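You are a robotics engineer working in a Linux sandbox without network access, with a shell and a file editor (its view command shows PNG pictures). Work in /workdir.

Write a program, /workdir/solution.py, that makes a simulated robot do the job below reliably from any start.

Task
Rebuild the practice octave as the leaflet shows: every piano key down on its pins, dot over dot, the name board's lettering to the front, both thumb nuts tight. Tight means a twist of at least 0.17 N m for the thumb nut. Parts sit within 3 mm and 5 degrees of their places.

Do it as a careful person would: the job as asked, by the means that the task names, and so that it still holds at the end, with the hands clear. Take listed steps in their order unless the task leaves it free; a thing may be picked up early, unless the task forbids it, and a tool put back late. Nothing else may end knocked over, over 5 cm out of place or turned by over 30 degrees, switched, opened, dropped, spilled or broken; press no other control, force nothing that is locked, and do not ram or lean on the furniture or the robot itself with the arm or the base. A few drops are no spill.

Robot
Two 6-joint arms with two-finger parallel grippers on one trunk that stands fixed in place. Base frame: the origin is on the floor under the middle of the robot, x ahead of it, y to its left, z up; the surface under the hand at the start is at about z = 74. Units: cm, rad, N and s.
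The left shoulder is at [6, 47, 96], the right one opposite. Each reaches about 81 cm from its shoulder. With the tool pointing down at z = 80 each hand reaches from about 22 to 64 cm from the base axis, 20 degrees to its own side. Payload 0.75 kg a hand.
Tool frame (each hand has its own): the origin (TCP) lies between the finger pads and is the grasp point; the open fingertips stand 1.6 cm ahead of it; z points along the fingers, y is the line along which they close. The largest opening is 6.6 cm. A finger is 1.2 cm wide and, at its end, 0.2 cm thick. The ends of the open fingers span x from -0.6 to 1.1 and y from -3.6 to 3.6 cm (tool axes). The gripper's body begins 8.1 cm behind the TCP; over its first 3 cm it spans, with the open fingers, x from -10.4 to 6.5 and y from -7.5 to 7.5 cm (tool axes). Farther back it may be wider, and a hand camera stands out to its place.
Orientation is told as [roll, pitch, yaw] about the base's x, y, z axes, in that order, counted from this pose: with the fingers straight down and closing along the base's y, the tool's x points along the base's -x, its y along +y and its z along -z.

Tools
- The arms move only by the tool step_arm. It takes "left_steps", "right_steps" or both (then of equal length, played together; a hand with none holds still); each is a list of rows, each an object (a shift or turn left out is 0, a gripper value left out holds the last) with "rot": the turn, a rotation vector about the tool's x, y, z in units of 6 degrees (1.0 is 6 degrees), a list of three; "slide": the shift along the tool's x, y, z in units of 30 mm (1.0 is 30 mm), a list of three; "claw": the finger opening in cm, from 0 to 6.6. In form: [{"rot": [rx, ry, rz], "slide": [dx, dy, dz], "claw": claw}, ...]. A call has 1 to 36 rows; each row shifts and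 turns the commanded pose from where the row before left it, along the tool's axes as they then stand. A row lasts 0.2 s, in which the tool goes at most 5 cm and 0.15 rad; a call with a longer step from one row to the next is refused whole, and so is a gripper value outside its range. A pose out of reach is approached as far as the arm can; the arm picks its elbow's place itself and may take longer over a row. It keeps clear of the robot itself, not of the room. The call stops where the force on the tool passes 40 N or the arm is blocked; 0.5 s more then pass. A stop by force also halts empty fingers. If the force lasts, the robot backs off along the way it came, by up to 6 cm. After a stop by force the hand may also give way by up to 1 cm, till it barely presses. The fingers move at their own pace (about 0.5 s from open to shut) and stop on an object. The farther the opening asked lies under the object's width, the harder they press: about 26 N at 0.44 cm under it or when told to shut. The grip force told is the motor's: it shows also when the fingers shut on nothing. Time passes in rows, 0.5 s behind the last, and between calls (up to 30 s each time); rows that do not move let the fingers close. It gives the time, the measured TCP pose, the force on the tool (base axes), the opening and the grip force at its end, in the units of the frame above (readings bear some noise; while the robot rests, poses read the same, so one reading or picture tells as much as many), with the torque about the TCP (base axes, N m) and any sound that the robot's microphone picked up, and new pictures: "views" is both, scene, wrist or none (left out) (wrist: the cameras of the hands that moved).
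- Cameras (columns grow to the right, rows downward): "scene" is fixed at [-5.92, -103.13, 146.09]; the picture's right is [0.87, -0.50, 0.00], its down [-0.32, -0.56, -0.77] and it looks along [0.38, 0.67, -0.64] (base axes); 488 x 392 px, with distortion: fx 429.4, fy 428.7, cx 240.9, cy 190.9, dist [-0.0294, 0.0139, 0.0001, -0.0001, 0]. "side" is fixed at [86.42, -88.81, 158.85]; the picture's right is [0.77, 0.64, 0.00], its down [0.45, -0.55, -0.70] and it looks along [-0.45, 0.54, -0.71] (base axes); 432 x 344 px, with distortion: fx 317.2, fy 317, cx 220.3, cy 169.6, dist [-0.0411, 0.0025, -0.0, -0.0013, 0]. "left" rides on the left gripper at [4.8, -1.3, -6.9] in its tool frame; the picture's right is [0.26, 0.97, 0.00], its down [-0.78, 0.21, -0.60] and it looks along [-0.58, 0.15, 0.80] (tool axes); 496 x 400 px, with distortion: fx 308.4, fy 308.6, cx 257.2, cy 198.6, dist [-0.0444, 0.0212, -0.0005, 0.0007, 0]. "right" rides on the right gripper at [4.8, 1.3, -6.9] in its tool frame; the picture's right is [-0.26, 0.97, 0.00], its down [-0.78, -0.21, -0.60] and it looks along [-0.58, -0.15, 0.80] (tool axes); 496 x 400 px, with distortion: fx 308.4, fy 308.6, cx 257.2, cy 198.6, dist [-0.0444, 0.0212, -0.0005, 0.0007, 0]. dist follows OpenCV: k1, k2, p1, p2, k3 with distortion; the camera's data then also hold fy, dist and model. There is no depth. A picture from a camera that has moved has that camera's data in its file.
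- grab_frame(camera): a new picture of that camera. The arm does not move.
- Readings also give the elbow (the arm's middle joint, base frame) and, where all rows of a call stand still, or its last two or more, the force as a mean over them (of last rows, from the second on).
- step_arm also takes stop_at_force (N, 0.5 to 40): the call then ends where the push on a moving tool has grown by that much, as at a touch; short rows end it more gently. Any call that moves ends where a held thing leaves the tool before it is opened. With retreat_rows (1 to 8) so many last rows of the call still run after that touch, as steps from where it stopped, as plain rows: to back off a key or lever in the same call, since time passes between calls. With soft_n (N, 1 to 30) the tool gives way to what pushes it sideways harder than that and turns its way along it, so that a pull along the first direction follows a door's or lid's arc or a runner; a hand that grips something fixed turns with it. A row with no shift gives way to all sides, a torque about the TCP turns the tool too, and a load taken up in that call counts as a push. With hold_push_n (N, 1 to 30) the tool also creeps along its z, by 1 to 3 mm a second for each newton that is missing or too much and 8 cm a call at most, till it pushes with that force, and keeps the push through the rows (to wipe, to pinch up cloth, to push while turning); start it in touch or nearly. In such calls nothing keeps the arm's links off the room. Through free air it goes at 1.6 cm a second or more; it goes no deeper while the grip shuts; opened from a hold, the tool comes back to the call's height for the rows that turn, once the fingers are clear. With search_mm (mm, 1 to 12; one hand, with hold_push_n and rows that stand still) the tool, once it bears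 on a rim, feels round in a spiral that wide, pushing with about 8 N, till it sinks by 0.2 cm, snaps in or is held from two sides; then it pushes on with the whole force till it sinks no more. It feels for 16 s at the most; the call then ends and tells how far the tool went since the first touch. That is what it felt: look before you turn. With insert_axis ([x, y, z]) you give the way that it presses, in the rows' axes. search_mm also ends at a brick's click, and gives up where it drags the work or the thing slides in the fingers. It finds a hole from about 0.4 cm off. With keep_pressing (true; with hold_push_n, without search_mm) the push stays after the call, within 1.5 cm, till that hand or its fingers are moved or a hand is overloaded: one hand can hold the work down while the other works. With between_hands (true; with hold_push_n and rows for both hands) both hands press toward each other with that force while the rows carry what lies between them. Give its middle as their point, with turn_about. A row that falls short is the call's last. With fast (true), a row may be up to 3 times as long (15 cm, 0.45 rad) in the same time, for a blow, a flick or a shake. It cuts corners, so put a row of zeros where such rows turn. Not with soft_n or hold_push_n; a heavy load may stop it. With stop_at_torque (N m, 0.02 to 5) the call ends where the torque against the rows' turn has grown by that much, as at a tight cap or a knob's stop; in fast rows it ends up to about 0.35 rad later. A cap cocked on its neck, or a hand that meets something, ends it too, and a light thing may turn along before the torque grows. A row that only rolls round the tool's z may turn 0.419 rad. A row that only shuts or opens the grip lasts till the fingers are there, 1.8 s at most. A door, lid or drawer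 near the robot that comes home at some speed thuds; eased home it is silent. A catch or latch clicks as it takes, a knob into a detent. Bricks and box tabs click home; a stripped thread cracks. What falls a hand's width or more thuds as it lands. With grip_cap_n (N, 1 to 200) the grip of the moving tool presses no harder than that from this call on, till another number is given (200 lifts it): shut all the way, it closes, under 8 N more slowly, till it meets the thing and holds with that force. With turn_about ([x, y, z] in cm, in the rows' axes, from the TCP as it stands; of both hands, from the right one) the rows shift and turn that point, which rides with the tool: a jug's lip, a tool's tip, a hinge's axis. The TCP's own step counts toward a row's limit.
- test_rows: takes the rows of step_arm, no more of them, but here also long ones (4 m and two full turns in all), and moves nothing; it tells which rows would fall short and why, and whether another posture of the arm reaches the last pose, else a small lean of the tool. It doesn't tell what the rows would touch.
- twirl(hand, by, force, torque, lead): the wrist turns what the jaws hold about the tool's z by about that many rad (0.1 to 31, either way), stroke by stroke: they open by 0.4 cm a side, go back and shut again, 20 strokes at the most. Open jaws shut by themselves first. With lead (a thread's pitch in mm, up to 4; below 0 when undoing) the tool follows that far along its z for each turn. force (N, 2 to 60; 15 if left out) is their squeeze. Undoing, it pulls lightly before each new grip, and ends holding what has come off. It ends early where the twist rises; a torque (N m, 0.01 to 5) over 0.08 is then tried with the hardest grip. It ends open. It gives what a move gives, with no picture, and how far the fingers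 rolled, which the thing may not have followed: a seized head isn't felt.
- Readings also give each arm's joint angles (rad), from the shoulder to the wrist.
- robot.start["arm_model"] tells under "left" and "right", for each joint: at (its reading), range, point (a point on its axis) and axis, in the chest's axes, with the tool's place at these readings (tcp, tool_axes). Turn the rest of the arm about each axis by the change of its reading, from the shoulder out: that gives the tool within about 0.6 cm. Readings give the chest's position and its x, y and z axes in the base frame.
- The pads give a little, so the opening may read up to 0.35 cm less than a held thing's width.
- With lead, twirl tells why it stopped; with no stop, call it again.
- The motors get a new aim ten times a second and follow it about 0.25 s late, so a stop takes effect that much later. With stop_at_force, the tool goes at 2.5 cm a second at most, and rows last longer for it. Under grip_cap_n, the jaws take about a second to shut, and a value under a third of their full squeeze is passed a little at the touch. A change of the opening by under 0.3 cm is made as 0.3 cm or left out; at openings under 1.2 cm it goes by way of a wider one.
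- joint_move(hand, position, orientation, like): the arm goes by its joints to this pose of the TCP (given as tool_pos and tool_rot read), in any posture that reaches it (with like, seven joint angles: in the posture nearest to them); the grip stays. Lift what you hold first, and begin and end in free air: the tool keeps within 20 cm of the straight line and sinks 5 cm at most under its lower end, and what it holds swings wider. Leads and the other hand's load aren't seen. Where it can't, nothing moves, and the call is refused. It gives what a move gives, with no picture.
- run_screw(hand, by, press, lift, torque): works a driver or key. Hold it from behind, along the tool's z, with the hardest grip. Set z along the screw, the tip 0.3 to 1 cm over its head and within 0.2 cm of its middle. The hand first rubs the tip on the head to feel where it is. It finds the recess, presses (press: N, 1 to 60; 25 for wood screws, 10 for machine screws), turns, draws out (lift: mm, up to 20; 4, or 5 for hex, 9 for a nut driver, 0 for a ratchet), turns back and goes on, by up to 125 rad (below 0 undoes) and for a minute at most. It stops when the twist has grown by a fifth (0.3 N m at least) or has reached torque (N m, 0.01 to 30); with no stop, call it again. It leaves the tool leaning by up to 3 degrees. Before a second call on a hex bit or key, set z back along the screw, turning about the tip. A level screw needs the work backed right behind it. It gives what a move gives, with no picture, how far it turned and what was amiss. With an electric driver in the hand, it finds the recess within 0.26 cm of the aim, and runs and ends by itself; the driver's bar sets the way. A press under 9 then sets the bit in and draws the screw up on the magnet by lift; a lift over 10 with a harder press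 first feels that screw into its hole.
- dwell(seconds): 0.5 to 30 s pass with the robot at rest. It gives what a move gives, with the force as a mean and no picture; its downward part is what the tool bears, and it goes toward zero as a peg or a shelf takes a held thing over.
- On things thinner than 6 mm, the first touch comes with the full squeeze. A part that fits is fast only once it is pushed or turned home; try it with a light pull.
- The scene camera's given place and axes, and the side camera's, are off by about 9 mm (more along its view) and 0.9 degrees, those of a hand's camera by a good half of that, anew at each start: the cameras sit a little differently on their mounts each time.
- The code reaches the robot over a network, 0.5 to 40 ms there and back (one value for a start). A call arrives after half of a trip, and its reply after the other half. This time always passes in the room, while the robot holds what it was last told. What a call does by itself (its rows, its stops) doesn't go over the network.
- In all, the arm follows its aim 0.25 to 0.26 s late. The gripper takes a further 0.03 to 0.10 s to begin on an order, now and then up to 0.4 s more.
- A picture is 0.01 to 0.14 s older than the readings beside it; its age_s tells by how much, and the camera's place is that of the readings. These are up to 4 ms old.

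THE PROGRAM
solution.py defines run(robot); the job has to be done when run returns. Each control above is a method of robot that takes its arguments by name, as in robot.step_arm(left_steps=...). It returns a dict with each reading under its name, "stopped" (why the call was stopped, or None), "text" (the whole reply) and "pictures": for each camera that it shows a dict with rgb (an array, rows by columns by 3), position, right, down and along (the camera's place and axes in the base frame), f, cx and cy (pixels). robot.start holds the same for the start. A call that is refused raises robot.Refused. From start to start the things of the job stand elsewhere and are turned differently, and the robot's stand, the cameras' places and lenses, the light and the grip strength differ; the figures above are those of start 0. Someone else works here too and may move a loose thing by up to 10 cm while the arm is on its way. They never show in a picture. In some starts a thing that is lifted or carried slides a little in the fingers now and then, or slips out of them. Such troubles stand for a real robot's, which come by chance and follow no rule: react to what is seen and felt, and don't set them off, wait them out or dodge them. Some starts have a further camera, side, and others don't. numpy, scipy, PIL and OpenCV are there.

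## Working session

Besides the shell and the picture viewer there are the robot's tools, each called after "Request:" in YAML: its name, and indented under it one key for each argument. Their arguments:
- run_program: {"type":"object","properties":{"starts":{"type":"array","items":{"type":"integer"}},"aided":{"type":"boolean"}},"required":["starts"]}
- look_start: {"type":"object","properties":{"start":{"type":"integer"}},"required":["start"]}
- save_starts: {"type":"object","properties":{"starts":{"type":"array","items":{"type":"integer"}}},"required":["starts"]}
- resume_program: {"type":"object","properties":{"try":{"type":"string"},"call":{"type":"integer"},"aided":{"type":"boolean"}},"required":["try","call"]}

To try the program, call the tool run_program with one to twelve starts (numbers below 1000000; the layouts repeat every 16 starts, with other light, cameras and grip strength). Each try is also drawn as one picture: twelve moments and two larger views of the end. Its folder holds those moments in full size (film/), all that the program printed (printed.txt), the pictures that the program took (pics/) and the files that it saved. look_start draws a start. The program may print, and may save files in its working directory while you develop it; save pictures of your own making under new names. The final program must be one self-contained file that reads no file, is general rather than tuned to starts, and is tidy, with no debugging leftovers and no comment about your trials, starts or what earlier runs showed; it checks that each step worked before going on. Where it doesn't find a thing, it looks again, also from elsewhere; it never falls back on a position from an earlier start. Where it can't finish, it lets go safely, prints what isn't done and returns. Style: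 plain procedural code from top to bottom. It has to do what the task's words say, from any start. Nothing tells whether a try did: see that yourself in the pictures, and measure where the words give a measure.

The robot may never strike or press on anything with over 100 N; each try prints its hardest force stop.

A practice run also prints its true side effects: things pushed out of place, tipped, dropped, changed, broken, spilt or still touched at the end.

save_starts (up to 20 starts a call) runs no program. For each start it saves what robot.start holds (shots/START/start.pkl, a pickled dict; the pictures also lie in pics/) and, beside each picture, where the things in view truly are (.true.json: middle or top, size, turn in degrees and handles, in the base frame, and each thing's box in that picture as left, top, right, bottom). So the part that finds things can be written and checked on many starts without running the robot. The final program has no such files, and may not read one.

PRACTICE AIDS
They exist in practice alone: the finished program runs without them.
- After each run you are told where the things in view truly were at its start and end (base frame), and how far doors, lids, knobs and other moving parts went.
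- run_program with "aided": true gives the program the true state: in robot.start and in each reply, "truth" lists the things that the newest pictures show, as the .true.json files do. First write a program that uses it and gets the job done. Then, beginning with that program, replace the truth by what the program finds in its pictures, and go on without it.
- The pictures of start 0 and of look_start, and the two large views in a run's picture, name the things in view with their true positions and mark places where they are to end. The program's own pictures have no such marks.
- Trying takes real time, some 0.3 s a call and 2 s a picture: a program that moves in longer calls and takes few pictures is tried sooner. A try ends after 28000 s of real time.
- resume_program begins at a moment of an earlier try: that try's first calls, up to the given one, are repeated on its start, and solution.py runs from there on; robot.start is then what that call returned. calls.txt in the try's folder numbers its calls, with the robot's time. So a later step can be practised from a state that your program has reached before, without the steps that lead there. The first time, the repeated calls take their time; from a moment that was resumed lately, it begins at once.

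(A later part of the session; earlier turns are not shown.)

```bash
cd /workdir && cat src/g_survey.py; cat tmp/t6.py; cat st.py
```

```text
# ---------------------------------------------------------------- the first look round

FRAME_AREA = ((14, 45), (-44, 16))


def find_frame(bench, arm, shots):
    """Finds the frame in one arm's shots and with it that arm's joint offsets; where it is known about, it is sought there."""
    frame, pattern = bench.frame, stencil(bench.frame.form, pose(Z * TABLE))
    hits, area = [], patch(*FRAME_AREA)
    if frame.pose is not None:
        hits, area = [(1.0, frame.pose, shot) for shot in shots], patch_round(frame.pose, 7)
    hits += [(*hit, shot) for shot in shots for hit in search([shot], [pattern], area, np.arange(-0.4, 0.41, 0.04), 2)[0]]
    hits.sort(key=lambda hit: -hit[0])
    for score, frame.pose, first in hits[:8]:
        arm.offsets = np.zeros(6)
        for shot in shots:
            shot.slack = np.zeros(6)
        for chosen in ([first], shots):
            match = refine(chosen, [frame], {frame: lying(frame.pose, 10, 0.3)}, WIDE, [arm])[frame]
            if match.share < 0.35:
                break
        else:
            return frame.pose
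    frame.pose = None
    raise Setback("the frame is not in sight")


def join_arms(bench, seen):
    """Turns each arm about its shoulder till both see the frame in one place."""
    swings = [np.r_[np.cross(Z, a[:3, 3] - arm.shoulder)[:2], 25] for arm, a in zip(bench.arms, seen)]
    apart = gap(*seen)[[0, 1, 5]] * [1, 1, 25]
    angles = np.linalg.lstsq(np.c_[swings[0], -swings[1]], apart, rcond=None)[0]
    for arm, angle in zip(bench.arms, angles):
        arm.offsets = arm.offsets + angle * np.eye(6)[0]
    first = bench.arms[0]
    bench.frame.pose = pose(first.shoulder, turn(Z * angles[0])) @ pose(-first.shoulder) @ seen[0]


def footprint(form, a, margin=0.0):
    return cv2.convexHull(np.float32([corner[:2] + margin * np.array(side) for corner in apply(a, form.corners.reshape(-1, 3))
                                      for side in ((1, 0), (0, 1), (-1, 0), (0, -1))]))


def top_of(thing):
    return apply(thing.pose, thing.form.corners)[..., 2].max()


def taken(bench, part, a):
    """Whether a good share of the room that the part would fill in the pose a belongs to another thing."""
    own = footprint(part.form, a)
    return any(cv2.intersectConvexConvex(own, footprint(thing.form, thing.pose))[0] > 0.3 * cv2.contourArea(own)
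               and top_of(thing) > a[2, 3] + 0.5 for thing in bench.things
               if thing.pose is not None and thing not in (part, bench.platform))


def sample_tints(shots, things, part, points, normal):
    """Tints of points on one face of a part (NaN where hidden), from the shot that shows them best, and how well."""
    best, found = 0, None
    for shot in shots:
        shown, bodies = bodies_in(shot, things)
        if part in shown:
            a = bodies[shown.index(part)][1]
            places = apply(a, points)
            flat = places[:, :2] / np.maximum(places[:, 2:], 0.1)
            clear = cast(bodies + masks_in(shot), flat).depth > places[:, 2] - 0.3
            clear &= colours_at(shot.picture, flat[None])[1][0]
            middle = places.mean(0)
            size = -(a[:3, :3] @ normal) @ middle / norm(middle) ** 2 * clear.mean() ** 2
            if size > best and clear.mean() > 0.6:
                best, found = size, cv2.remap(tints(shot), *to_pixels(shot.picture, flat[None]), cv2.INTER_LINEAR)[0]
                found[~clear] = np.nan
    return best, found


def dot_name(shots, things, key):
    """Which white key this is, by the colour of its dot; None where the dot does not show."""
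    ring = [(-11.17 + 0.55 * np.cos(angle), 0.55 * np.sin(angle), 1.8) for angle in np.arange(18) * np.pi / 9]
    beside = [(-11.17 + ahead * x, aside * y, 1.8) for x, y in ((0.75, 0.8), (1.0, 0.55), (1.1, 0.1))
              for ahead in (1, -1) for aside in (1, -1)]
    size, found = sample_tints(shots, things, key, ring + beside, Z)
    if size < 0.01:
        return None
    dot = found[:18] - np.nanmedian(found[18:], axis=0)
    dot = np.nanmedian(dot[np.argsort(-np.abs(dot).sum(1))[:12]], axis=0)
    known = (LOG_PAINTS[[PAINT[colour] for colour in WHITE_KEYS]] - LOG_PAINTS[PAINT["white"]]) @ TINT_AXES.T
    misses = np.hypot(np.angle((dot[1:] @ (1, 1j)) / (known[:, 1:] @ (1, 1j))), 0.7 * (dot[0] - 0.9 * known[:, 0]))
    return list(WHITE_KEYS)[misses.argmin()] + " key" if misses.min() < 0.4 and norm(dot[1:]) > 0.13 else None


def lettered_side(shots, things, board):
    """On which side of its y axis the name board has its gold lettering: 1, -1, or None where neither side shows."""
    sides = []
    for side in (1, -1):
        points = [(x, side * 0.51, z) for x in np.linspace(-4.5, 4.5, 70) for z in np.linspace(1.2, 2.7, 10)]
        size, found = sample_tints(shots, things, board, points, Y * side)
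        if size > 0.006:
            low, high = np.nanpercentile(found[:, 2], (20, 92))
            sides.append((size, side if high - low > 0.1 else -side))
    return max(sides)[1] if sides else None


def underside(shots, things, bar):
    """Where the name board has its felt or the front strip its pin holes: 1 below, -1 on top, 0 where neither face shows."""
    votes = [(0.0, 0)]
    for side, end in itertools.product((1, -1), (8, -8)):
        points = [(end + x / 10, y, bar.form.high[2] if side < 0 else SHADE) for y in (-0.15, 0, 0.15) for x in range(-15, 16)]
        size, found = sample_tints(shots, things, bar, points, -Z * side)
        if size > 0.008 and np.isfinite(found).all():
            pit = cv2.morphologyEx(found[:, 0].reshape(3, -1).copy(), cv2.MORPH_BLACKHAT, np.ones((1, 11)))[:, 5:-5].max()
            marked = np.median(found[:, 1]) > 0.06 if bar.kind == "name" else pit > 0.03 + 6 * size
            votes.append((3 * size, side) if marked else (size, -side))
    return max(votes)[1]


def best_shots(shots, point, count):
    """The shots that have the point nearest and well in view."""
    places = [apply(inverse(camera_pose(shot)), point) for shot in shots]
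    costs = [norm(p) + 100 * (np.abs(p[:2]) > p[2] * np.array([0.7, 0.55])).any() for p in places]
    return [shots[n] for n in np.argsort(costs)[:count]]


def try_place(bench, shots, part, a):
    """Fits a part to the shots near the pose a; gives the share of its edges that were found."""
    part.pose = a
    chosen = [Record(**vars(shot)) for shot in best_shots(shots, a[:3, 3], 3)]
    return refine(chosen, [part, *near(bench, part, 3)], {part: lying(a, 1.0, 0.08)}, WIDE[3:])[part].share


def settle(bench, shots, part, a):
    """The same, with tries farther along the part where the first does not convince, and a cheek block both ways round."""
    best = (-1, a)
    for along in (0, 1.6, -1.6, 3.2, -3.2):
        for yaw in (0, np.pi) if part.kind == "cheek" else (0,):
            share = try_place(bench, shots, part, nudged(a @ pose(X * along), np.r_[0, 0, 0, Z * yaw]))
            best = max(best, (share, part.pose), key=lambda item: item[0])
        if best[0] > 0.42 or part.kind == "nut":
            break
    share, part.pose = best
    return share


def near(bench, part, distance):
    outline = footprint(part.form, part.pose, distance)
    return [thing for thing in bench.things if thing is not part and thing.pose is not None
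            and cv2.intersectConvexConvex(outline, footprint(thing.form, thing.pose))[0] > 0]


def locate(bench, shots):
    """Seeks the parts that stand upright on the table."""
    models = {part.kind: Record(**vars(part)) for part in bench.parts if part.pose is None}.values()
    results = search(shots, [stencil(model.form, pose(Z * TABLE)) for model in models], patch(*WORKTOP), ALL_YAWS, 14)
    hits = sorted(((*hit, model) for model, found in zip(models, results) for hit in found if hit[0] > 0.5), key=lambda hit: -hit[0])
    for score, a, model in hits + [hit for hit in hits if hit[2].kind == "white"][:8]:
        kin = ("white", "wide") if model.kind in ("white", "wide") else (model.kind,)
        wanted = [part for part in bench.parts if part.pose is None and part.kind in kin]
        if not wanted or taken(bench, model, a):
            continue
        part = wanted[0]
        if len(kin) > 1:
            probe = Record(**vars(model))
            share = settle(bench, shots, probe, a)
            name = dot_name(shots, [probe, *near(bench, probe, 10)], probe)
            named = [key for key in wanted if key.name == name]
            if not named:
                for key in wanted:
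                    key.last_seen = probe.pose if key.last_seen is None and name is None and share > 0.25 else key.last_seen
                continue
            part = named[0]
            a = probe.pose @ pose(Y * (model.tail - part.tail))
        if settle(bench, shots, part, a) < 0.25 or taken(bench, part, part.pose):
            part.pose = None
        elif part.kind == "name":
            orient(bench, shots, part)


def orient(bench, shots, bar):
    """Of the four poses in which a bar has the same outline, takes the likeliest that agrees with its marks."""
    before, things = bar.pose if bar.last_seen is None else bar.last_seen, [bar, *near(bench, bar, 10)]
    front = lettered_side(shots, things, bar) if bar.kind == "name" else 0
    below = underside(shots, things, bar) if bar.kind in ("name", "strip") else 0
    if front is None:
        return lose(bar)
    flips = [turned_over(bar, axis * np.pi) for axis in (0 * X, X, Y, Z)]
    alike = [bar.pose @ flip for flip in flips if front * flip[1, 1] >= 0 and below * flip[2, 2] >= 0]
    bar.pose = max(alike, key=lambda a: 2 * a[2, 2] + a[:3, 0] @ before[:3, 0])


# ---------------------------------------------------------------- finding a part that has fallen or been moved

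ON_TABLE, ON_SHELF = ((0, TABLE),), ((0, SHELF),)  # pitch and level
ON_THINGS = (*itertools.product((0,), TABLE + np.array([1.7, 3.2, 4.7])), *itertools.product((0.12, -0.12, 0.24, -0.24), (TABLE, TABLE + 2.2)))
ANY_WAY = np.array([1.0, 1.0, 1.0, 0.25, 0.08, 0.08])
NUT_ANY_WAY = np.array([1.0, 1.0, 1.0, 0.25, 0.25, 1e-3])
SURE, LIKELY = 0.38, 0.25


def over_shelf(a):
    return a[0, 3] < SHELF_EDGE + 3 and a[2, 3] > SHELF - 1


def sides_of(part):
    """The sides on which a part can be told to lie; a nut also rests aslant, on its neck and its rim."""
    return {"strip": (0, 1), "rail": (0, 1), "nut": (0, 0.45, 1, 2)}.get(part.kind, range(4))


def colour_gain(shots, part, others):
    """By how much the colours where a part would show agree better with it than with its absence."""
    points = part_points(part)[::1 + 2 * int(part.form.high[0] > 8)]
    middles = np.array([section(part, along)[0] for along in points[:, 0]])
    points = np.vstack([middles + 0.6 * (points - middles) * way for way in ((1, 1, 1), (1, 1, 0), (1, 0, 1))])
    gains = []
    for shot in shots:
        shown, bodies = bodies_in(shot, [part, *others])
        if part in shown:
            places = apply(bodies[0][1], points)
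            flat = places[:, :2] / np.maximum(places[:, 2:], 0.1)
            tint = cv2.remap(tints(shot), *to_pixels(shot.picture, flat[None]), cv2.INTER_LINEAR)[0]
            present, absent = (cast(bodies[first:] + masks_in(shot), flat) for first in (0, 1))
            misses = [(tint - shaded(met, camera_pose(shot)[2, :3]) @ TINT_AXES.T) / (0.4, 0.09, 0.1) for met in (present, absent)]
            gain = np.subtract(*((1 + (miss ** 2).sum(1) / 3) ** -2 for miss in misses))
            gains += list(gain[colours_at(shot.picture, flat[None])[1][0] & (present.body == 0)])
    return sum(gains) / (len(gains) + 5)


def judge(bench, shots, part, a, schedule):
    """Fits a part near the pose a, free to tilt; gives how well it matches there, and the pose."""
    probe = Record(**{**vars(part), "pose": a})
    others, shots = near(bench, probe, 6), best_shots(shots, a[:3, 3], 4)
    match = refine(shots, [probe, *others], {probe: NUT_ANY_WAY if part.kind == "nut" else ANY_WAY}, schedule, slack=None)[probe]
    spine = apply(probe.pose, [section(part, along)[0] for along in np.linspace(-0.9, 0.9, 13) * part.form.high[0]])
    sunk = clearance(bench, spine) < -0.3 or apply(probe.pose, part_points(part))[:, 2].min() < TABLE - 0.5
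    borne = spine[6, 2] > SHELF if spine[6, 0] < SHELF_EDGE else bench.worktop[cells_at(spine[6])]
    colours = np.clip(4 * colour_gain(shots, probe, others), 0.1, 1)
    return (0.7 * match.overall + 0.3 * match.share) * colours * bool(borne and not sunk), probe.pose


def variants(part, a):
    """The part on the same line as in the pose a: on each of its sides, and either way round."""
    yaws = (0,) if part.kind in BARS else (0, np.pi)
    return [a @ turned_over(part, Z * yaw) @ turned_over(part, X * side * np.pi / 2) for yaw in yaws for side in sides_of(part)]


def best_pose(bench, shots, part, area):
    """Seeks one part whichever way it lies, on the table or on other things; gives how well it matches and the pose."""
    tried, on_table = [(0.0, part.last_seen)], patch((SHELF_EDGE, np.inf), WORKTOP[1]) & (bench.worktop > 0)
    searches = [(ON_TABLE, on_table), (ON_THINGS, on_table)]
    if part.last_seen is not None and over_shelf(part.last_seen):
        searches.insert(0, (ON_SHELF, patch((0, SHELF_EDGE), WORKTOP[1])))
    for tilts, cells in searches:
        patterns = [stencil(part.form, shifted(tilted(part, side, pitch), Z * level)) for side in sides_of(part) for pitch, level in tilts]
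        hits = sorted(sum(search(shots, patterns, area & cells, ALL_YAWS, 3, bench.things), []), key=lambda hit: -hit[0])
        seeds, lines = [], []
        for score, a in hits:
            line = apply(a, [(along * part.form.high[0], 0, part.form.high[2] / 2) for along in (1, -1)])
            if len(lines) < 7 and all(min(np.abs(line - other).max(), np.abs(line[::-1] - other).max()) > 1.3 for other in lines):
                lines.append(line)
                seeds += variants(part, a)
        if part.last_seen is not None:
            seeds += [part.last_seen, *near_place(bench, part)] * (tilts is ON_TABLE)
        rough = sorted((judge(bench, shots, part, a, WIDE[2:5]) for a in seeds), key=lambda item: -item[0])
        better = [judge(bench, shots, part, a @ pose(X * along), WIDE[3:]) for score, a in rough[:3]
                  for along in (0, 1.2, -1.2)[:1 if part.kind == "nut" else 3]]
        tried += [item for item in better if fits_name(bench, shots, part, item[1])]
        best = max(tried, key=lambda item: item[0])
        if best[0] > SURE and tilts is not ON_SHELF:
            again = [judge(bench, shots, part, a, WIDE[2:]) for a in variants(part, best[1])[1:]]
            return max([best, *again], key=lambda item: item[0])
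    return best


def near_place(bench, part):
    """Poses in which the part would be in its place or hang over it."""
    return [bench.frame.pose @ part.place @ pose(Z * (height + abs(pitch) * part.form.high[0]), turn(Y * pitch))
            for height in (0, 1.5) for pitch in (0, 0.06, -0.06, 0.12, -0.12)]


def fits_name(bench, shots, part, a):
    """Whether nothing tells against this being the part: a white key must not show another's dot."""
    probe = Record(**{**vars(part), "pose": a})
    return part.kind not in ("white", "wide") or dot_name(shots, [probe, *near(bench, probe, 10)], probe) in (part.name, None)


def lay(bench, shots, part, a):
    """Takes the pose a as the part's; one that leans on nothing or is nearly level is made to rest on the table or the shelf."""
    part.pose, middle, tried = a, section(part, 0.0)[0], []
    alone = clearance(bench, apply(a, part_points(part)), [part, bench.platform]) > 0.9
    alone, sides = alone and all(other.pose is not None for other in bench.parts), sides_up(part, 0.3)
    if part.kind == "nut":
        a, lie = nut_lie(a)
        sides = [min(sides_of(part), key=lambda side: abs(side - lie))]
    for side in sides:
        rest = resting(part, side)
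        rest = flat_pose(0, 0, SHELF if over_shelf(a) else TABLE, yaw_of(a @ inverse(rest))) @ rest
        rest = shifted(rest, apply(a - rest, middle) * [1, 1, 0])
        if alone or np.abs(apply(rest - a, part_points(part))[:, 2]).max() < 0.55:
            tried.append((try_place(bench, shots, part, rest), part.pose))
    part.pose, part.askew = max(tried, key=lambda item: item[0], default=(0, a))[1], not tried


def adopt(bench, shots, part, a):
    """Takes in that the part was found in the pose a; if that is its place, it counts as put on the frame."""
    lay(bench, shots, part, a)
    if part.kind in BARS:
        orient(bench, shots, part)
    if part.pose is None or part.pose[2, 2] < 0.95:
        return
    corners = apply(inverse(bench.frame.pose @ part.place) @ part.pose, part.form.corners)
    if (corners > part.form.low - 0.45).all() and (corners < part.form.high + 0.45 + Z * 0.5 * (part.kind == "nut")).all():
        part.base = bench.frame
from st import *
import dev, lg, re
for start in (50,53,56,59):
    txt=open(lg.rundir(21,start)+'/notes.txt').read().split('\n')
    cps=sorted(int(re.search(r'state_(\d+)',f).group(1)) for f in glob.glob(lg.rundir(21,start)+'/state_*'))
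    for l in txt:
        m=re.match(r'\[(\d+) t=\d+\] sought (.*) True ([\d.]+) \[(.*)\]',l)
        if not m: continue
        n=int(m.group(1)); c=max(k for k in cps if k<n); b=load_state(21,start,c)
        if start==56 and 62<n<210: continue
        old=twist(np.array(m.group(4).split(),float))
        ps=[q for q in b.parts if q.name==m.group(2)]
        p=([q for q in ps if q.pose is None] or ps)[0]; p.holder=None
        for a in b.arms: a.held=None
        if p.pose is not None: p.last_seen=old
        S=load_shots(b,21,start,n-9,n); p.pose=None; take_stock(b,S); t=time.time()
        sc,a=best_pose(b,S,p,patch_round(p.last_seen,18)); adopt(b,S,p,a)
        print(start,n,p.name,m.group(3),old[:3,3].round(1),'->',round(sc,2),None if p.pose is None else (p.pose[:3,3].round(1),p.pose[2,:3].round(2),p.askew),round(time.time()-t),flush=True)
# bench from a checkpoint: load_state(run,start,n)
from dev import *
import dev, lg
def load_state(run,start,n):
    state=pickle.load(open(f'{lg.rundir(run,start)}/state_{n}.pkl','rb')); s,L=lg.calls(run,start)
    bench=Record(robot=None,arms=[Record(**a,held=None) for a in state['arms']],parts=make_parts(),frame=make_part("frame","fixed",frame_solids()),platform=make_platform(),backdrop=state['backdrop'].astype(float),worktop=state.get('worktop',np.ones(state['backdrop'].shape,np.uint8)),doubt=None,least_match=.15,upset=False,home=state['home'])
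    bench.things=[bench.frame,bench.platform,*bench.parts]
    for t,d in zip(bench.things,state['things']):
        d.pop('place'); t.base=bench.frame if d.pop('fitted') else None; vars(t).update(d)
    for a,k in zip(bench.arms,state['held']):
        if k is not None: a.held=bench.things[k]; a.held.holder=a
    read_arms(bench,[e for e in L if e['n']==n][0]['r']); return bench
def load_shots(bench,run,start,lo,hi):
    out=[]
    for k in lg.looks(run,start):
        if lo<=k['n']<=hi:
            s=Record(**k['shot']); s.arm=[a for a in bench.arms if a.side==k['shot']['arm']['side']][0]; s.fingers=finger_mask(s.opening); s.slack=np.zeros(6); out.append(s)
    return out
def show_shots(bench,shots,scale=.9,cols=4,extra=()):
    ims=[]
    for s in shots:
        im=shot_overlay(s,bench.things+list(extra),2); cv2.putText(im,str(getattr(s,'n','')),(5,35),0,1.2,(0,255,255),2); ims.append(im)
    mont(ims,'/workdir/tmp/a.png',scale/2,cols)
```

```bash
cd /workdir && cat src/h_room.py src/i_start.py
```

```text
# ---------------------------------------------------------------- room for the hands

LEAFLET_LEAN = 0.25


def lattice(first, second, counts):
    """Points that fill the solid between two rectangles, each given as (xs, ys, z)."""
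    u, v, w = (share.ravel() for share in np.meshgrid(*(np.linspace(0, 1, count) for count in counts)))
    ends = [np.c_[xs[0] + u * (xs[1] - xs[0]), ys[0] + v * (ys[1] - ys[0]), np.full(len(u), z)] for xs, ys, z in (first, second)]
    return ends[0] + w[:, None] * (ends[1] - ends[0])


def block(xs, ys, zs, counts):
    return lattice((xs, ys, zs[0]), (xs, ys, zs[1]), counts)


FINGER_POINTS = np.vstack([lattice(((-0.2, 0.8), (0, 0.16), 1.63), ((-1.35, 1.43), (0.32, 1.6), -1.55), (5, 2, 8)),
                           lattice(((-1.5, 1.5), (0.36, 1.8), -2.0), ((-2.5, 2.1), (0.6, 3.0), -4.4), (5, 3, 4)),
                           block((-3.2, 3.25), (0.55, 3.1), (-5.2, -7.5), (5, 2, 2))])
BODY_POINTS = np.vstack([block((-2.5, 2.5), (-7.5, 7.5), (-8, -11), (3, 9, 2)), block((-10.4, -4), (-2.2, 2.2), (-8, -12), (4, 3, 2)),
                         block((3, 6.5), (-2.6, 2.6), (-6, -9), (3, 3, 2)), block((-3, 3), (-3, 3), (-13, -22), (2, 2, 4))])
HAND_BALLS = np.array([(0, 0, -0.5, 2.5), (0, 3.5, -5, 3.5), (0, -3.5, -5, 3.5), (0, 5, -9.5, 3.2), (0, -5, -9.5, 3.2),
                       (-7.5, 0, -10, 3.6), (4, 0, -7.5, 3.2), (0, 0, -11, 4.5), (0, 0, -16, 4.5)])


def hand_points(opening):
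    finger = FINGER_POINTS + Y * opening / 2
    return np.vstack([finger, finger * [1, -1, 1], BODY_POINTS])


def clearance(bench, points, ignored=()):
    """About how far the points are from the nearest thing; below zero inside one."""
    least = 3.0
    for thing in bench.things:
        if thing.pose is not None and thing not in ignored:
            own = apply(inverse(thing.pose), points)
            own = own[((own > thing.form.low - least) & (own < thing.form.high + least)).all(1)]
            if len(own):
                corners = thing.form.corners
                close = ((corners.max(1) > own.min(0) - least) & (corners.min(1) < own.max(0) + least)).all(1)
                planes = thing.form.planes[close]
                least = (planes[..., :3] @ own.T + planes[..., 3:]).max(1).min(initial=least)
    upright = points - LEAFLET_LEAN * (points[:, 2:] - TABLE) * X
    return min(least, bench.backdrop[cells_at(upright)].min() - 0.5)


def map_table(bench, shots):
    """Notes which map cells are table, and how far each is from the large things behind the parts, such as the leaflet."""
    table = make_maps(shots, [(TABLE, "table")], bench.things)[0] > 0.45
    bench.worktop = cv2.morphologyEx(table.astype(np.uint8), cv2.MORPH_CLOSE, np.ones((15, 15)))
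    large = cv2.morphologyEx((~table & (MAP_XS > 57)[:, None]).astype(np.uint8), cv2.MORPH_OPEN, np.ones((35, 35)))
    bench.backdrop = cv2.distanceTransform(1 - large, cv2.DIST_L2, 5) * CELL


def arm_balls(arm, a):
    """Middles and radii of balls that together hold the arm when its tool has the pose a."""
    q = joints_for(arm, a)[0]
    elbow = arm.shoulder + UPPER_ARM * turn(Z * q[0]) @ turn(Y * (q[1] + ELBOW_LEAN)) @ Z
    forearm = np.linspace(elbow, apply(a, -Z * HAND), 7)
    return np.vstack([apply(a, HAND_BALLS[:, :3]), forearm]), np.r_[HAND_BALLS[:, 3], [4.5] * 7]


def arm_gap(bench, arm, a):
    """How near the arm comes to the other one when its tool has the pose a."""
    other = other_arm(bench, arm)
    fixed, radii = arm_balls(other, other.pose)
    return (np.linalg.norm(arm_balls(arm, a)[0][:, None] - fixed, axis=2) - radii - radii[:, None]).min()


def room_at(bench, arm, poses, opening):
    """The room that the hand and what it holds have in each of these poses."""
    points = hand_points(opening)
    if arm.held:
        points = np.vstack([points, apply(arm.held.grip, part_points(arm.held))])
    return np.array([min(arm_gap(bench, arm, a) - 1.5, clearance(bench, apply(a, points), [arm.held])) for a in poses])


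def drawn_in(arm, a, spare=0.4):
    """The pose, moved toward the shoulder as far as the reach requires."""
    wrist = wrists(arm, a[None])[0]
    level = np.sqrt(max((REACH - spare) ** 2 - wrist[2] ** 2, 1))
    return shifted(a, -wrist * [1, 1, 0] * max(1 - level / norm(wrist[:2]), 0))


def ways_to(arm, target):
    """Lists of stations from where the hand is to the target, the low and short ones first."""
    hub = arm.shoulder + [28, -arm.sign * 18, 0]
    for aside in (0 * X, 3 * X, -3 * X, 3 * Y, -3 * Y):
        start = drawn_in(arm, shifted(arm.pose, aside), 0.1)
        for height, by_hub in ((0, False), (84, False), (87, False), (90, False), (94, False), (92, True), (100, True)):
            ends = [drawn_in(arm, shifted(a, Z * max(height - a[2, 3], 0))) for a in (start, target)]
            middle = route(arm, ends)
            middle = pose((*hub[:2], height), middle[len(middle) // 2][:3, :3])
            stations = ((start, aside.any()), (ends[0], height > start[2, 3]), (middle, by_hub), (ends[1], height > target[2, 3]))
            yield [a for a, needed in stations if needed] + [target]


def travel(bench, arm, target, claw=None):
    """Takes the hand to a pose above the work, on the lowest way that leaves it room, and a load more room."""
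    arm.trim = np.eye(4)
    read_arms(bench, bench.reply)
    ends, best = np.array([arm.pose, target]), (-np.inf, -np.inf, None)
    opening = arm.opening if claw is None else max(claw, arm.opening)
    at_ends = room_at(bench, arm, ends, opening)
    for number, stations in enumerate(ways_to(arm, target)):
        if best[1] >= 0 or (number == 7 and best[0] >= 0):
            break
        path = route(arm, [arm.pose, *stations], 0.5)
        if spare_reach(arm, path).min() > -0.6:
            room, away = room_at(bench, arm, path, opening), np.linalg.norm(path[:, None, :2, 3] - ends[:, :2, 3], axis=2)
            wanted = np.minimum((at_ends - 0.1 * np.abs(at_ends) - 0.1 + 0.25 * away).min(1), 2.5 if arm.held else 1.2)
            lack = min((room - np.minimum(wanted, 0.3)).min(), 0)
            best = max(best, (lack, (room - wanted).min(), stations), key=lambda item: item[:2])
    if best[0] < 0:
        raise Setback("there is no free way for the hand")
    if not move(bench, arm, *best[2], claw=claw):
        raise Setback("the hand met something on its way")


def make_way(bench, arm):
    """Parks the other arm at its own side."""
    other = other_arm(bench, arm)
    rest = hand_pose((30, other.sign * 52, 99), -other.sign * 0.2)
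    if norm(other.pose[:3, 3] - rest[:3, 3]) > 12:
        travel(bench, other, rest)


def snap(bench, arm):
    play(bench, arm, [{}], views="wrist")
    return take_shot(bench, arm)


def trim_by(bench, shot):
    """Corrects the arm's pose by what was learnt from its newest shot."""
    shot.arm.trim = camera_pose(shot) @ inverse(camera_pose(shot) @ inverse(twist(shot.slack)))
    read_arms(bench, bench.reply)
    bench.shot = shot


def look(bench, arm, spreads, slack=CAMERA_SPREAD):
    """Takes a picture and fits the camera and the things named in spreads to it."""
    shot = snap(bench, arm)
    matches = refine([shot], bench.things, spreads, MEDIUM, slack=slack)
    trim_by(bench, shot)
    return matches


def viewpoint(bench, arm, point, yaw, distance=22.0, slant=0.35):
    """A tool pose within reach from which the camera sees the point: as near as may be to this heading and slant."""
    sight = arm.mount[:3, :3] @ np.array([0, -0.17, 1]) / np.hypot(0.17, 1)
    choices = []
    for turned, tilt, farther in itertools.product((0, 0.4, -0.4, 0.8, -0.8, 1.3, -1.3), (0, 0.2, 0.4, 0.6), (0, 5, 10, 16)):
        a = hand_pose((0, 0, 0), yaw + turned, 0.45 - slant - tilt)
        a[:3, 3] = point - a[:3, :3] @ (arm.mount[:3, 3] + sight * (distance + farther))
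        choices.append((abs(turned) + 2 * tilt + farther / 12, a))
    for cost, a in sorted(choices, key=lambda choice: choice[0]):
        if spare_reach(arm, a)[0] > 0.5 and a[2, 3] > 82 and room_at(bench, arm, [a], 6.6)[0] > 2:
            return a
    return None


def view(bench, arm, point, yaw, **wishes):
    """A list with one shot of the point, or with none where it cannot be seen."""
    a = viewpoint(bench, arm, point, yaw, **wishes)
    if a is None:
        return []
    make_way(bench, arm)
    travel(bench, arm, a, claw=None if arm.held else 6.6)
    return [snap(bench, arm)]


def heading(arm, point):
    return np.arctan2(point[1] - arm.shoulder[1], point[0] - arm.shoulder[0])


def nearest_arm(bench, point):
    return min(bench.arms, key=lambda arm: norm(point - arm.shoulder))


# ---------------------------------------------------------------- getting to know the bench

FIRST_VIEWS = {  # x, y, z, yaw and pitch of the tool
    "right": ((28, -60, 100, 0.26, 0.25), (48, -60, 99, 0.26, 0.15), (50, -42, 99, 0.26, 0.1), (28, -42, 100, 0.26, 0.25),
              (26, -26, 100, 0.26, 0.25), (46, -24, 98, 0.26, 0.05), (27, -9, 100, 0.26, 0.25)),
    "left": ((28, 37, 100, -0.26, 0.25), (49, 34, 99, -0.26, 0.15), (46, 14, 98, -0.26, 0.05), (28, 21, 100, -0.26, 0.25),
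             (27, 5, 100, -0.26, 0.25)),
}


def set_up(robot):
    bench = Record(robot=robot, arms=[make_arm(robot.start, side) for side in ("right", "left")], parts=make_parts(),
                   frame=make_part("frame", "fixed", frame_solids()), platform=make_platform(),
                   backdrop=np.full((len(MAP_XS), len(MAP_YS)), 99.0), doubt=None, least_match=0.15, upset=False)
    bench.things = [bench.frame, bench.platform, *bench.parts]
    read_arms(bench, robot.start)
    return bench


def sweep(bench, arm):
    """Shots of the arm's half of the table, each time from a little elsewhere."""
    make_way(bench, arm)
    shots, aside = [], (0, 5, -5)[arm.sweeps % 3]
    arm.sweeps += 1
    for x, y, z, yaw, pitch in FIRST_VIEWS[arm.side]:
        travel(bench, arm, drawn_in(arm, hand_pose((x, y + aside, z), yaw - aside / 20, pitch)), claw=6.6)
        shots.append(snap(bench, arm))
    return shots


def calibrate(bench):
    """Looks over the table with both hands, finds the frame and learns the errors of the joints and cameras."""
    shots, seen = [], []
    for arm in bench.arms:
        own = sweep(bench, arm)
        arm.mount = twist(np.median([mount_in(shot) for shot in own], axis=0))
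        arm.table_hue = commonest_hue(own)
        if bench.frame.pose is None:
            find_frame(bench, arm, own[-3:])
        middle, close = apply(bench.frame.pose, (12, 0, BOARD)), []
        for turned, slant in ((0, 0.5), (-1.0, 0.3), (1.2, 0.2)):
            close += view(bench, arm, middle, heading(arm, middle) + turned, distance=24 + 3 * arm.sweeps, slant=slant)
        seen.append(find_frame(bench, arm, close + own[-1:]))
        shots += own + close
    join_arms(bench, seen)
    refine(shots, [bench.frame, bench.platform], {bench.frame: lying(bench.frame.pose, 10, 0.3)}, MEDIUM, bench.arms)
    return shots


def loose_parts(bench):
    return [part for part in bench.parts if part.pose is not None and part.base is None and part.holder is None]


def freedom(part, shift, angle):
    """The spread of a loose part's pose: one that rests on a level top can only slide and turn."""
    return np.repeat([shift, angle], 3) * [1, 0.3, 0.3, 1, 0.5, 0.5] if part.askew else lying(part.pose, shift, angle)


def survey(bench):
    """Finds the frame and the parts."""
    shots = calibrate(bench)
    locate(bench, shots)
    spreads = {thing: lying(thing.pose, 1, 0.1) for thing in [bench.frame, *loose_parts(bench)]}
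    refine(shots, bench.things, spreads, FINE, bench.arms)
    map_table(bench, shots)
    bench.home = bench.frame.pose
    return True


def complete_survey(bench):
    """Seeks what the first look round missed; of parts that are alike, the leftmost is then meant for the leftmost place."""
    seek_all(bench)
    for kind in ("black", "cheek", "nut"):
        alike = [part for part in loose_parts(bench) if part.kind == kind]
        for part, a in zip(alike, sorted((part.pose for part in alike), key=lambda a: -a[1, 3])):
            part.pose = a
    return True


def place_frame(bench, a):
    bench.frame.pose = a
    for part in bench.parts:
        if part.base:
            part.pose = a @ part.place


def check_frame(bench, match):
    if match.count > 200 and match.overall < bench.least_match:
        bench.doubt = match.overall
        raise Setback("the frame does not look as it should")


def seek_frame(bench):
    """Finds the frame anew, with what is on it, near where it was."""
    frame, before = bench.frame, bench.frame.pose
    middle = apply(before, (12, 0, BOARD))
    solids = frame.solids + [Record(points=apply(part.place, item.points), paint=item.paint, traced=False)
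                             for part in bench.parts if part.base for item in part.solids]
    pattern, area = stencil(shape(solids), pose(Z * TABLE)), patch_round(before, 15)
    arms = sorted((arm for arm in bench.arms if not arm.held), key=lambda arm: norm(middle - arm.shoulder))
    for arm, distance in itertools.product(arms, (28, 38)):
        shots = [shot for turned in (0, -0.8, 0.8) for shot in view(bench, arm, middle, heading(arm, middle) + turned, distance=distance)]
        tried = []
        for score, a in [(0, before), *search(shots, [pattern], area, yaw_of(before) + np.arange(-0.6, 0.61, 0.04), 1)[0]]:
            place_frame(bench, a)
            match = refine([Record(**vars(shot)) for shot in shots], bench.things, {frame: lying(a, 1, 0.05)}, WIDE)[frame]
            tried.append((min(match.overall, 1.3 * match.share), frame.pose))
        score, a = max(tried, key=lambda item: item[0])
        note("frame sought", [s for s, a in tried], gap(before, a))
        place_frame(bench, a if score > 0.25 else before)
        if score > 0.25:
            unmoved = bench.doubt and norm(gap(before, a) * [1, 1, 1, 20, 20, 20]) < 0.4
            bench.least_match, bench.doubt = 0.7 * bench.doubt if unmoved else 0.15, None
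            return take_stock(bench, shots)
    raise Setback("the frame is not in sight")


def views_round(bench, a, length):
    """Shots of the place where a thing of this half length was in the pose a, and of what lies round it."""
    shots, middle = [], np.r_[a[:2, 3], 2 + (SHELF if over_shelf(a) else TABLE)]
    arm = nearest_arm(bench, middle)
    for ahead, aside in ((0, 0), (-1, 0), (0, 1), (1, 0), (0, -1)):
        shift = turn(Z * yaw_of(a)) @ (ahead * max(length, 7), aside * 8, 0)
        yaw = np.arctan2(shift[1], shift[0]) if ahead else heading(arm, middle)
        shots += view(bench, arm, middle + shift, yaw, distance=25, slant=0.45)
    return shots


def absent(match):
    return match.count > 70 and match.overall < 0.14


def take_stock(bench, shots):
    """Fits the shots to what is known, and forgets the loose parts that are no longer where they were."""
    spreads = {part: freedom(part, 0.3, 0.02) for part in loose_parts(bench)}
    matches = refine(shots, bench.things, {bench.frame: lying(bench.frame.pose, 0.1, 0.005), **spreads}, MEDIUM)
    for part in spreads:
        if absent(matches[part]):
            note("absent", part.name, matches[part].overall, matches[part].share, matches[part].count)
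            lose(part)


def seek(bench, part):
    """Looks for a part round where it was last seen, then over the whole table, and then round what looked like it there."""
    before = part.last_seen
    for close in (True, False, True):
        if close and part.last_seen is None:
            continue
        area = patch_round(part.last_seen, 18) if close else patch(*WORKTOP)
        shots = views_round(bench, part.last_seen, part.form.high[0]) if close else sum((sweep(bench, arm) for arm in bench.arms), [])
        take_stock(bench, shots)
        score, a = best_pose(bench, shots, part, area)
        note("sought", part.name, close, score, a is not None and untwist(a))
        if close and score > LIKELY:
            adopt(bench, shots, part, a)
        if part.pose is not None:
            break
        part.last_seen = a if score > 0.6 * LIKELY else part.last_seen
    part.sought = True
    part.unmoved = before is not None and part.pose is not None and np.abs(apply(part.pose - before, part_points(part))).max() < 0.5


def seek_all(bench):
    """Seeks the parts that have gone missing, since the hands could run into them."""
    for part in bench.parts:
        if part.pose is None and not part.sought:
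            seek(bench, part)
```

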